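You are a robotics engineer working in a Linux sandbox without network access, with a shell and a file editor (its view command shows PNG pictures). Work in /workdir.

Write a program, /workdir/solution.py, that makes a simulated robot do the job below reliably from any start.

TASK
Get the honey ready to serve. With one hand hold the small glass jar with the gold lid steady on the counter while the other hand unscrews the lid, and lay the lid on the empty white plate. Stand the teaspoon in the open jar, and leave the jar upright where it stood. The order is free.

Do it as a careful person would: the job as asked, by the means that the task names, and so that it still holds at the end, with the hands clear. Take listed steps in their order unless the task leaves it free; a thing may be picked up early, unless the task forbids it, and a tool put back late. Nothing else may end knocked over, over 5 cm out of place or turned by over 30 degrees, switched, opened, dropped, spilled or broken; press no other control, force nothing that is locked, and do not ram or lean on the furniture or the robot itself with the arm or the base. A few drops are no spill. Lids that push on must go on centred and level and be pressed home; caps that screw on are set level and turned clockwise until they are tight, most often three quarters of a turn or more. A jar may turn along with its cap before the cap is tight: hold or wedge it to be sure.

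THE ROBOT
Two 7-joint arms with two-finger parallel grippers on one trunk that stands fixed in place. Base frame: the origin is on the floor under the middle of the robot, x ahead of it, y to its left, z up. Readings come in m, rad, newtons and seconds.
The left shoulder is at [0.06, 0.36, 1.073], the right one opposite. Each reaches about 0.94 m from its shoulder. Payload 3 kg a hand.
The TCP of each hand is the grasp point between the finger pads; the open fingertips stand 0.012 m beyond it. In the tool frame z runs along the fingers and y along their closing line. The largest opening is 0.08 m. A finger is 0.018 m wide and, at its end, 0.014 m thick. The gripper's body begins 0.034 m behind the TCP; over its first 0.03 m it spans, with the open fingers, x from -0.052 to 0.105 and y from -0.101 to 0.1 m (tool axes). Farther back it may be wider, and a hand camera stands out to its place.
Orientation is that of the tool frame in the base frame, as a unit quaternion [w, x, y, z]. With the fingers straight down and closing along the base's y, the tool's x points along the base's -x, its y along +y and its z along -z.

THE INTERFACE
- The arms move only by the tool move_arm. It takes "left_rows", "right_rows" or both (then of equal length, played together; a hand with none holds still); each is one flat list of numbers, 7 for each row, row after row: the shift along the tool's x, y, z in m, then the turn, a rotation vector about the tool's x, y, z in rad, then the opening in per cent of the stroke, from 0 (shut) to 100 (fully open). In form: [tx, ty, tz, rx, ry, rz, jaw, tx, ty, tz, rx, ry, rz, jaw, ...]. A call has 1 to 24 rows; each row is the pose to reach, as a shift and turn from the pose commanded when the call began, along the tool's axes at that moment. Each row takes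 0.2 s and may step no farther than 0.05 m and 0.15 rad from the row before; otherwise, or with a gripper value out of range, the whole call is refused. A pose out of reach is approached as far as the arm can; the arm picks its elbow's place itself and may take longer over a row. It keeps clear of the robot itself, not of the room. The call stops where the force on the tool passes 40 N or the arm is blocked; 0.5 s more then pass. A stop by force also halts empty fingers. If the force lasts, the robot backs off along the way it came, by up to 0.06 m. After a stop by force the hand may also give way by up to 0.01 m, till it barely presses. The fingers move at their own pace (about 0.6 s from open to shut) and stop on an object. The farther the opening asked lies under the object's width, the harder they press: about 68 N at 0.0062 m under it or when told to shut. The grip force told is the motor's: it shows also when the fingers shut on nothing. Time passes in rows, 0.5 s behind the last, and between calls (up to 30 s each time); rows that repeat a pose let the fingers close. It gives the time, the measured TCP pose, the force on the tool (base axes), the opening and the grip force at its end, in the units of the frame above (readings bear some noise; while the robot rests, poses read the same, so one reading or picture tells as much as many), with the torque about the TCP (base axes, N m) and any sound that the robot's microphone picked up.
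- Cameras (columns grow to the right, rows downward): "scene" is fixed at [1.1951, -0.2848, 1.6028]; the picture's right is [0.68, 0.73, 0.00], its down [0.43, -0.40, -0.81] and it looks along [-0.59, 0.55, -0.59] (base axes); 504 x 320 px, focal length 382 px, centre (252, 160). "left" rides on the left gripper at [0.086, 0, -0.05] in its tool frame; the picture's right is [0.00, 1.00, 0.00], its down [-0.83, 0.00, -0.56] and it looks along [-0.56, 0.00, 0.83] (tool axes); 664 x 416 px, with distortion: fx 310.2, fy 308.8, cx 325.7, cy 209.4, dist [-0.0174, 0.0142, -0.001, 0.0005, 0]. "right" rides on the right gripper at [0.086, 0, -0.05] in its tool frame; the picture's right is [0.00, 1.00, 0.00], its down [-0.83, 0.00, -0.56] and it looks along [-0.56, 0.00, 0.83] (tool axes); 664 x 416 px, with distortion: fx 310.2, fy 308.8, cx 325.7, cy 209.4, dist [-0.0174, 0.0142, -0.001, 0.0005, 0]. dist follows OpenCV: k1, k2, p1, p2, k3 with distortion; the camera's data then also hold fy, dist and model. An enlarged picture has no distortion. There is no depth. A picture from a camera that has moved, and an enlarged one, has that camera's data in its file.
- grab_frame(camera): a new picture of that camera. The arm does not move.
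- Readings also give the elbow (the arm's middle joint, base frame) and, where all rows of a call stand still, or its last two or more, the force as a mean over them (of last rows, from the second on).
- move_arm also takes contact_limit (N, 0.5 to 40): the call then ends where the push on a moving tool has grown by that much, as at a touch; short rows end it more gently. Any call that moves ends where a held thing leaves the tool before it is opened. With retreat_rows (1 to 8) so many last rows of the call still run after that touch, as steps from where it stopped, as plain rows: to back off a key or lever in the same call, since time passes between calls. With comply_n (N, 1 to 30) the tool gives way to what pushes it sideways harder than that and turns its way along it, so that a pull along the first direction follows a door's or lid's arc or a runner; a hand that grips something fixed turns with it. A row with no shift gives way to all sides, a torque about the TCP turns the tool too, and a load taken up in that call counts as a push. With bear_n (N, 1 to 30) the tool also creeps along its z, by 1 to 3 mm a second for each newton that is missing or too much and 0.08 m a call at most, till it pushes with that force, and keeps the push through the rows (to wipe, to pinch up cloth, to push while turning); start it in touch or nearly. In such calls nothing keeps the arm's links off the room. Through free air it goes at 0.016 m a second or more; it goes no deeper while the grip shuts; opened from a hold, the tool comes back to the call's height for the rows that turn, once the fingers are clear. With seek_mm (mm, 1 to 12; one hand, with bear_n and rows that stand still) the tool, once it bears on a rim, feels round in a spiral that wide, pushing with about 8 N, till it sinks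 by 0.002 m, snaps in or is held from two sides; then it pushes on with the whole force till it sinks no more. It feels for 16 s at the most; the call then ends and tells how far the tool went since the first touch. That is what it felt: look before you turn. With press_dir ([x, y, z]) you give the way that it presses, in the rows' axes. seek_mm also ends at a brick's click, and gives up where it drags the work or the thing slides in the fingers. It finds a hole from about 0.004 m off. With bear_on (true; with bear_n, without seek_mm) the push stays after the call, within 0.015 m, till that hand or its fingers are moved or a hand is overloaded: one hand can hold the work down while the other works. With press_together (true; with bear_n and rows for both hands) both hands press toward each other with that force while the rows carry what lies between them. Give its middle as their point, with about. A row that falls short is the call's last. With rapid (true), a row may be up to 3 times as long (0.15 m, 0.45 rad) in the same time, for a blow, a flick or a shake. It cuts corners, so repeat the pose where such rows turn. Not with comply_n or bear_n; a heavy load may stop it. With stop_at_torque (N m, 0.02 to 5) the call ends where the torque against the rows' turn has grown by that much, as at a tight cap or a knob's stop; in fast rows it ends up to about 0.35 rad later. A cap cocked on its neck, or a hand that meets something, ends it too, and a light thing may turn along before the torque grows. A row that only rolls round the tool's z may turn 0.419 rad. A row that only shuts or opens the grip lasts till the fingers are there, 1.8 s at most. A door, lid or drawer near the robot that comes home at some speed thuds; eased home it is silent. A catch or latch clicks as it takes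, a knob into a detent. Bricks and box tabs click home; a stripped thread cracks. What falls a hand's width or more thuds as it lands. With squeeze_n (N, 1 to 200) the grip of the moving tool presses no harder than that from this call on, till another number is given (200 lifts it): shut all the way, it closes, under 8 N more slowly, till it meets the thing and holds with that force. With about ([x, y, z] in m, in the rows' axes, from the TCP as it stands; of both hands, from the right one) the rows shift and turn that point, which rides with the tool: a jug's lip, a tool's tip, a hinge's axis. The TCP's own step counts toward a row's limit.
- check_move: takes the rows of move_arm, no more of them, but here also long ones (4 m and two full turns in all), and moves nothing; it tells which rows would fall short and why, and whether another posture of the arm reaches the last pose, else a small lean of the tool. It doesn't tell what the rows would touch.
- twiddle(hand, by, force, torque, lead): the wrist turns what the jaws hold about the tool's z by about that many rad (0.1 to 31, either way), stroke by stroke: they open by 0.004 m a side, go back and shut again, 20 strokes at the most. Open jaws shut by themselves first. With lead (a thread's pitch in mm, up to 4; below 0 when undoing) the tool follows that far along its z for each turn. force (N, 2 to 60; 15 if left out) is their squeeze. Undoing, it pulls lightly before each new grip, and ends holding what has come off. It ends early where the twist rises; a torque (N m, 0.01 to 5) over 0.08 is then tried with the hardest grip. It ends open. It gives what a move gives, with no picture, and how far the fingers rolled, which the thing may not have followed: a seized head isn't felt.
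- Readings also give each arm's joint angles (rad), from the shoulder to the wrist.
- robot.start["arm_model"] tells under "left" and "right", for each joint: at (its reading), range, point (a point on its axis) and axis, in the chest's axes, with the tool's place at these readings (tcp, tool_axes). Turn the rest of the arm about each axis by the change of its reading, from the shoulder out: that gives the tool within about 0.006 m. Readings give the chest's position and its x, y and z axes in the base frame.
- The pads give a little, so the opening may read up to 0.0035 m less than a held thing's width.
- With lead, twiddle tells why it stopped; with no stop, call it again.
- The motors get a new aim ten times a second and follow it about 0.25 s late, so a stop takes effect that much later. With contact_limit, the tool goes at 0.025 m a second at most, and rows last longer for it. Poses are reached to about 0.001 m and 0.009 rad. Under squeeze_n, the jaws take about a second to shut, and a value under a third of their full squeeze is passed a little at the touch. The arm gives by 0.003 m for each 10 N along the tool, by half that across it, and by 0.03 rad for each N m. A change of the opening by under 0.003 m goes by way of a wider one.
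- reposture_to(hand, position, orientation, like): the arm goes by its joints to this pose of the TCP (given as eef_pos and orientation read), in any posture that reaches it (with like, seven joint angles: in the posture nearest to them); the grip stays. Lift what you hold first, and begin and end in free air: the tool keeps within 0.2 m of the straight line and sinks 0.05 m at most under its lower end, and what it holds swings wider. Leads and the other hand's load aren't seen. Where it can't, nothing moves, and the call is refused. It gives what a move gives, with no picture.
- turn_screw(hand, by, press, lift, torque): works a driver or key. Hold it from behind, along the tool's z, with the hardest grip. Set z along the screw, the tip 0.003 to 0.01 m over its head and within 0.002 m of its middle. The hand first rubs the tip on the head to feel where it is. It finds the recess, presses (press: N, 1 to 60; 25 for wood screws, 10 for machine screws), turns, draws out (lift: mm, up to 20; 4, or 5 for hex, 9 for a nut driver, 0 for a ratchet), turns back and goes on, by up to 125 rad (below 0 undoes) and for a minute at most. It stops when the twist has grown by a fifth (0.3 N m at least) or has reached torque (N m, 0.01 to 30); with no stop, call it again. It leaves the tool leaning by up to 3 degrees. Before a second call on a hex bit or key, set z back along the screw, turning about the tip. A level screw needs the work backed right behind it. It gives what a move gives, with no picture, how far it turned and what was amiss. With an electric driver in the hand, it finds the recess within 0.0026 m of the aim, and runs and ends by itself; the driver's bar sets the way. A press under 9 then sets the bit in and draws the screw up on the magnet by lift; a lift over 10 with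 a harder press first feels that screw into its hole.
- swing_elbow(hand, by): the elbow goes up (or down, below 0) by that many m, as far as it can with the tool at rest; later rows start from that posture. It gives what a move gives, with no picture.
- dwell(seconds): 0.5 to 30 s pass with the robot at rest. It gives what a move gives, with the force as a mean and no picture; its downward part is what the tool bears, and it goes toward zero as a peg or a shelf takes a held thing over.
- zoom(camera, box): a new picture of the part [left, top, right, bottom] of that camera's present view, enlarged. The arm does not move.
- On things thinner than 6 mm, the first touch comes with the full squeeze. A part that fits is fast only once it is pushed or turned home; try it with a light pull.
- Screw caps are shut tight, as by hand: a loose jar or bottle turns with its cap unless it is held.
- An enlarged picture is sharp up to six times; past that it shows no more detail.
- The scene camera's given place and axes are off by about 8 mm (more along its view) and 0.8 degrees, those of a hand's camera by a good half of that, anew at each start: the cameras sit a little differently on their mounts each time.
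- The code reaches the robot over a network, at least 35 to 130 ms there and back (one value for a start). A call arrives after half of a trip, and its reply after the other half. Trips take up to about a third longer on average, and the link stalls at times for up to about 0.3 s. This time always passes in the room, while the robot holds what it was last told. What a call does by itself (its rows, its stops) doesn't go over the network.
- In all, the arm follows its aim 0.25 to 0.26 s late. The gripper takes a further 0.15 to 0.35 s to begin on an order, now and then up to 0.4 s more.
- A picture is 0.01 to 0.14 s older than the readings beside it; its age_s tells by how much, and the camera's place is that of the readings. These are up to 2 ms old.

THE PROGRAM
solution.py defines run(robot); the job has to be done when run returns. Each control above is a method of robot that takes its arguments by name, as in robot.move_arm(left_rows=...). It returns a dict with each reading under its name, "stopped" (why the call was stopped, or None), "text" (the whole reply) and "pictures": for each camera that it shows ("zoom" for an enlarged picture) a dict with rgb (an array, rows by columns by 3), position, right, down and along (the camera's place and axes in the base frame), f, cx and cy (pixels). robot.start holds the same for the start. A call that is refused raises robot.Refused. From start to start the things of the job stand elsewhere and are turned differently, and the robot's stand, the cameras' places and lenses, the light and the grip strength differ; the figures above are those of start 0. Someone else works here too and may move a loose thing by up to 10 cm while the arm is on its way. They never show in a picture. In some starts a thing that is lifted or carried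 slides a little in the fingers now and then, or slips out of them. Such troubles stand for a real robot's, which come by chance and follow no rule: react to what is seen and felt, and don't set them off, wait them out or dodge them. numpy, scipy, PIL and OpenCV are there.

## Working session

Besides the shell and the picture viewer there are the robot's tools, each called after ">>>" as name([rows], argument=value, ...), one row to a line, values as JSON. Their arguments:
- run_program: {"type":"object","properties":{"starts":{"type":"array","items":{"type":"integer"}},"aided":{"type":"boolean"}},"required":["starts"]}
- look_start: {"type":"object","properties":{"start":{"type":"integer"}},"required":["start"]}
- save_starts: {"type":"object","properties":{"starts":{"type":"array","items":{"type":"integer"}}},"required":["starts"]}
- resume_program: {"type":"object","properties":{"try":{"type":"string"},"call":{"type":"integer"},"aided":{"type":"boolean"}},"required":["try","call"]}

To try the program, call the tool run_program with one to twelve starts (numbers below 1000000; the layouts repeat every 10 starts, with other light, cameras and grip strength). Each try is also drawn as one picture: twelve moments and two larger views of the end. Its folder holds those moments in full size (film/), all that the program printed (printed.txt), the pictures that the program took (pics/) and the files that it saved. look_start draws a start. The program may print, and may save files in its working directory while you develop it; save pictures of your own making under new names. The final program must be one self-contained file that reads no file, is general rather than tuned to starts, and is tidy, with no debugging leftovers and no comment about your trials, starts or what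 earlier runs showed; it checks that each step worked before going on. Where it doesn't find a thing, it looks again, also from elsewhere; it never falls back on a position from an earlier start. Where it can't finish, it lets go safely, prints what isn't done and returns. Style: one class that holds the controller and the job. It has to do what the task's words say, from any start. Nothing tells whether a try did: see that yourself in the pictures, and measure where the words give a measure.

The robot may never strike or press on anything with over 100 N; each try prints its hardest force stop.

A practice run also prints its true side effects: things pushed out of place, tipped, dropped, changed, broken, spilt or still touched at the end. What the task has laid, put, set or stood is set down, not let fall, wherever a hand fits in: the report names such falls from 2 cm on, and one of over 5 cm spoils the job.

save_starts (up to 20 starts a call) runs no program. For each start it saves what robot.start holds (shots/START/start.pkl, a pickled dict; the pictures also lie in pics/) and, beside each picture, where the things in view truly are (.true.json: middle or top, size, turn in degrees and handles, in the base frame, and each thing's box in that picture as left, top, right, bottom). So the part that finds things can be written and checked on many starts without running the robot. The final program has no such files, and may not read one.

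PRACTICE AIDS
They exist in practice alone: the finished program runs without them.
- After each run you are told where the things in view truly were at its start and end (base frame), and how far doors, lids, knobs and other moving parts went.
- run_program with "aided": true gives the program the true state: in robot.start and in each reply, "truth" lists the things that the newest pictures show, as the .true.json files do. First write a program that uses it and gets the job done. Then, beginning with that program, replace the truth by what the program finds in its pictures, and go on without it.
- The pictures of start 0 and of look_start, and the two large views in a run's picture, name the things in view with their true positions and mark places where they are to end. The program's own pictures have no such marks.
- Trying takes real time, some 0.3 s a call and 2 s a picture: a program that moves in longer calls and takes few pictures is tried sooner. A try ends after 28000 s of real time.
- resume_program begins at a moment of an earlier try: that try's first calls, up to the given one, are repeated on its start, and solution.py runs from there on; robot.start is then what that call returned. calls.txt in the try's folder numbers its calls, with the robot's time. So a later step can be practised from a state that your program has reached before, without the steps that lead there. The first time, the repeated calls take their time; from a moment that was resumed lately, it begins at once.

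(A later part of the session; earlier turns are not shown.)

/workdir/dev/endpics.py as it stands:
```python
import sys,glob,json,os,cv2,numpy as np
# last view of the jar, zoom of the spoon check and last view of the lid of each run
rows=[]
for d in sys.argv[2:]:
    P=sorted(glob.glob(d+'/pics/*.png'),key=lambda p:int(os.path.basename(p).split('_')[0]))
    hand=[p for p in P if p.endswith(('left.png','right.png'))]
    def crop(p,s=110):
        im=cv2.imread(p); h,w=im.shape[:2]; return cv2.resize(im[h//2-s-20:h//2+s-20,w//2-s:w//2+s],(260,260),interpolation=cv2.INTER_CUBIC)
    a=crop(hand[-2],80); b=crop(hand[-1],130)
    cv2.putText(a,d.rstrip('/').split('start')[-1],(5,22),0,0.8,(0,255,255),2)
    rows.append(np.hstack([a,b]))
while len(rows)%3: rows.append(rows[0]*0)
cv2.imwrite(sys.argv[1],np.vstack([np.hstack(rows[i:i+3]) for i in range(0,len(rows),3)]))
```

```bash
cd /workdir; cmp solution.py old/solution_073.py && cmp solution.py runs/073_start312/solution.py && echo same; python dev/endpics.py /tmp/out.png runs/073_start*; grep -n "truth\|open(\|debug\|maps\|trial\|start [0-9]" solution.py; grep -c "^class " solution.py; grep -n "#" solution.py | cut -c1-150
```

```text
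same
1
17:# The part of the room that is mapped (least x and y, size in x and y) and a first guess of its height.
23:# Sizes of the things, in m.
30:# The rings that the jar's glass shows: height, radius and how much each counts.
33:# The gripper as balls in the tool frame: x, y, z, radius.
42:# Poses of the left hand that show the counter, mirrored for the right: x, y, azimuth, pitch, camera up.
45:# The jar is held from the side, under its shoulder; the lid slantwise, so that the hands clear each other.
47:# Where both hands can work best; how far from a shoulder and from the counter's edge a thing may safely fall.
49:# Ways to take the spoon's handle: the hand's lean from upright, whether its camera is over the bowl, and how far
50:# behind the spoon's middle. To bear a load, the handle is taken well short of its rounded end.
53:# The fingers come along the handle if they can, else askew, and at last from the bowl's side.
60:# Raised by a step that did not work out; it may be tried again after a new look.
79:        # Where each thing is (the spoon with its azimuth), its bulk, and which things want a new look near where.
85:        # Grows with each look that misses, so that the next try is made from another side.
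90:    # ------------------------------------------------------------ geometry
113:    # ---------------------------------------------------------- kinematics
262:    # -------------------------------------------------------------- motion
394:    # ------------------------------------------------------------- cameras
540:    # ------------------------------------------------------ finding things
793:    # ------------------------------------------------------- keeping track
942:    # ------------------------------------------------------------ handling
1044:    # ------------------------------------------------------------- the jar
1198:    # ------------------------------------------------------------- the lid
1253:    # ----------------------------------------------------------- the spoon
1309:        # The fingers stop short of shutting at first, so that they don't crush a handle that rolls over.
1464:        # The fingers must open above the rim, also where the spoon has slid up between them.
1469:    # ----------------------------------------------------------- the plate
1470:    # A plate that is beyond the hand's reach is walked nearer with the spoon, and pushed back with the lid on it.
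1577:    # ------------------------------------------------------------- the job
```

View /tmp/out.png

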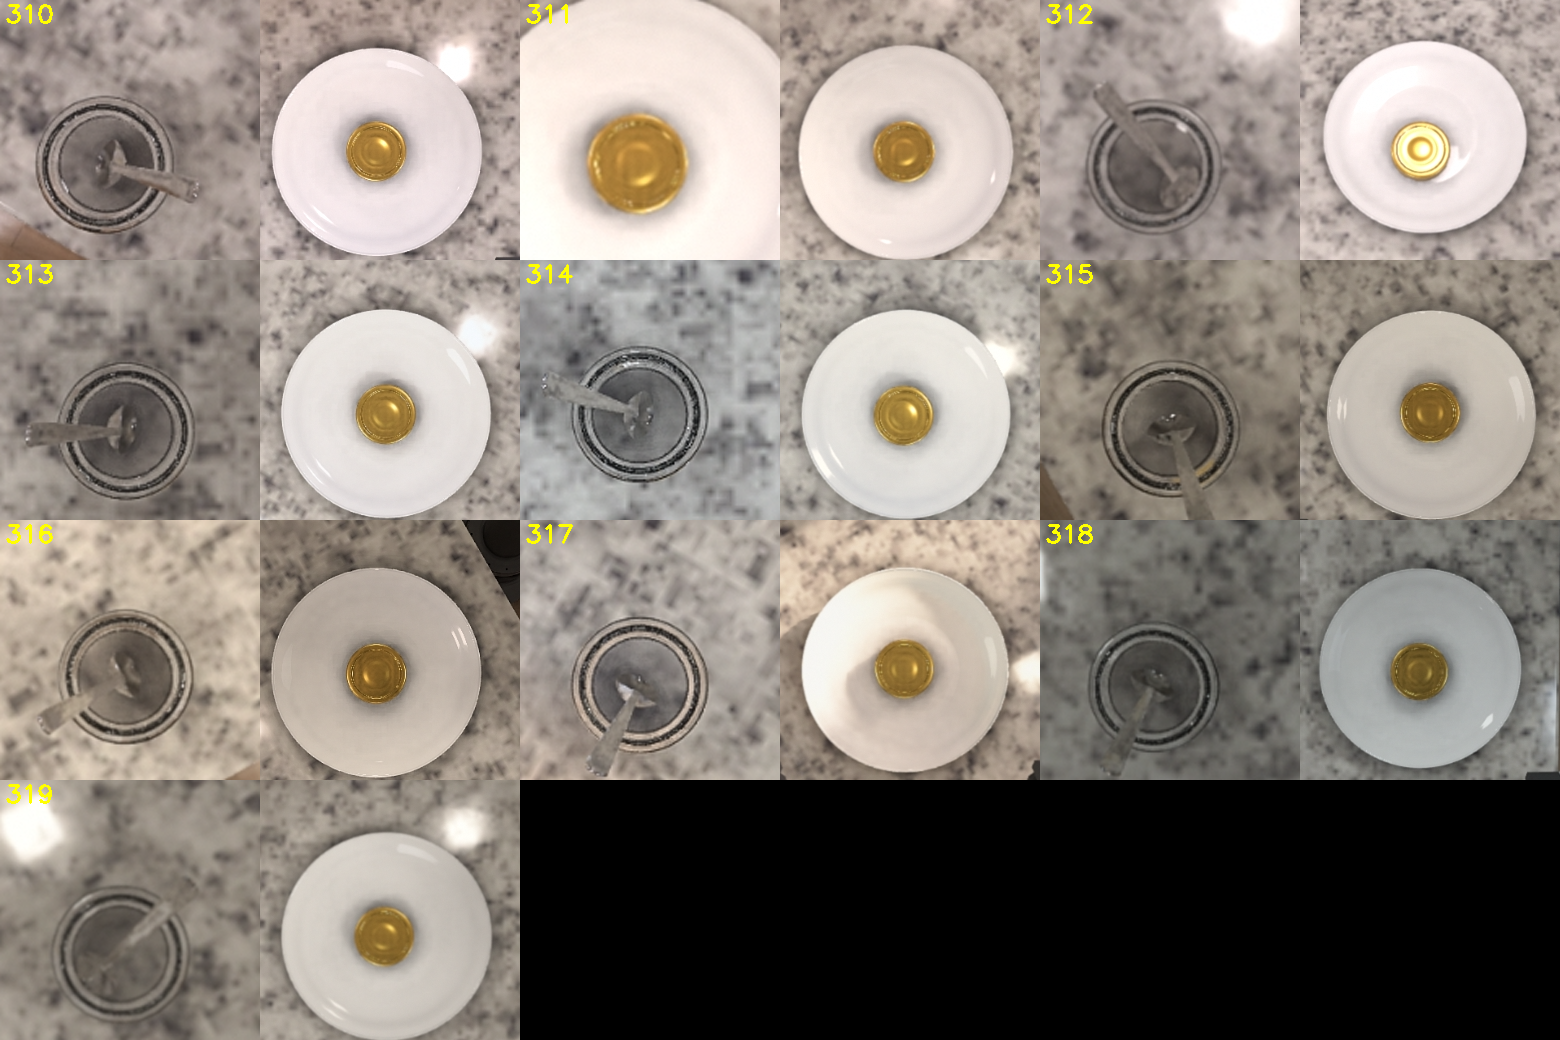

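View /workdir/runs/073_start312/film.png

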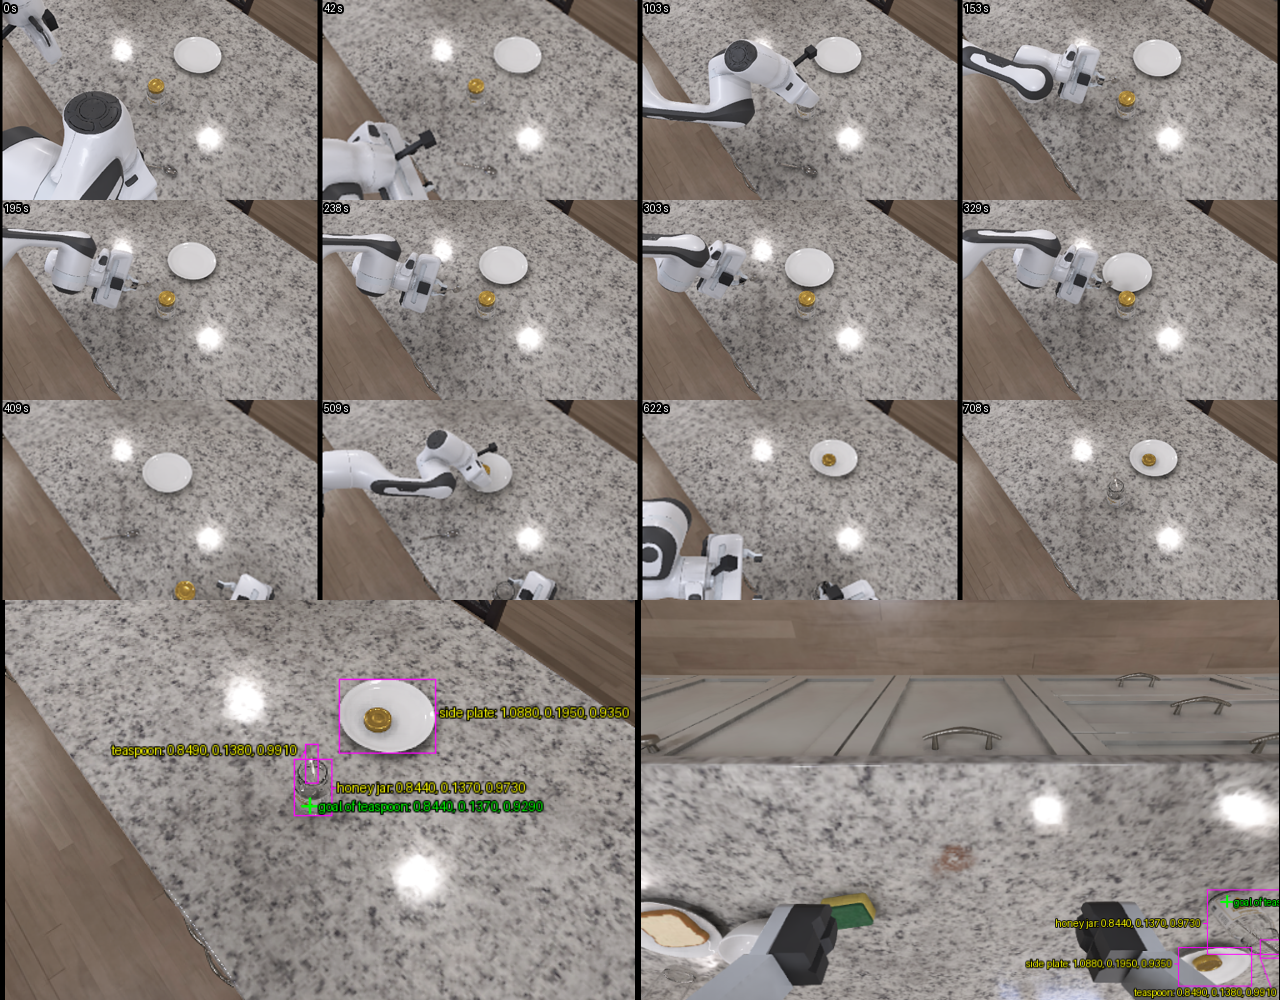

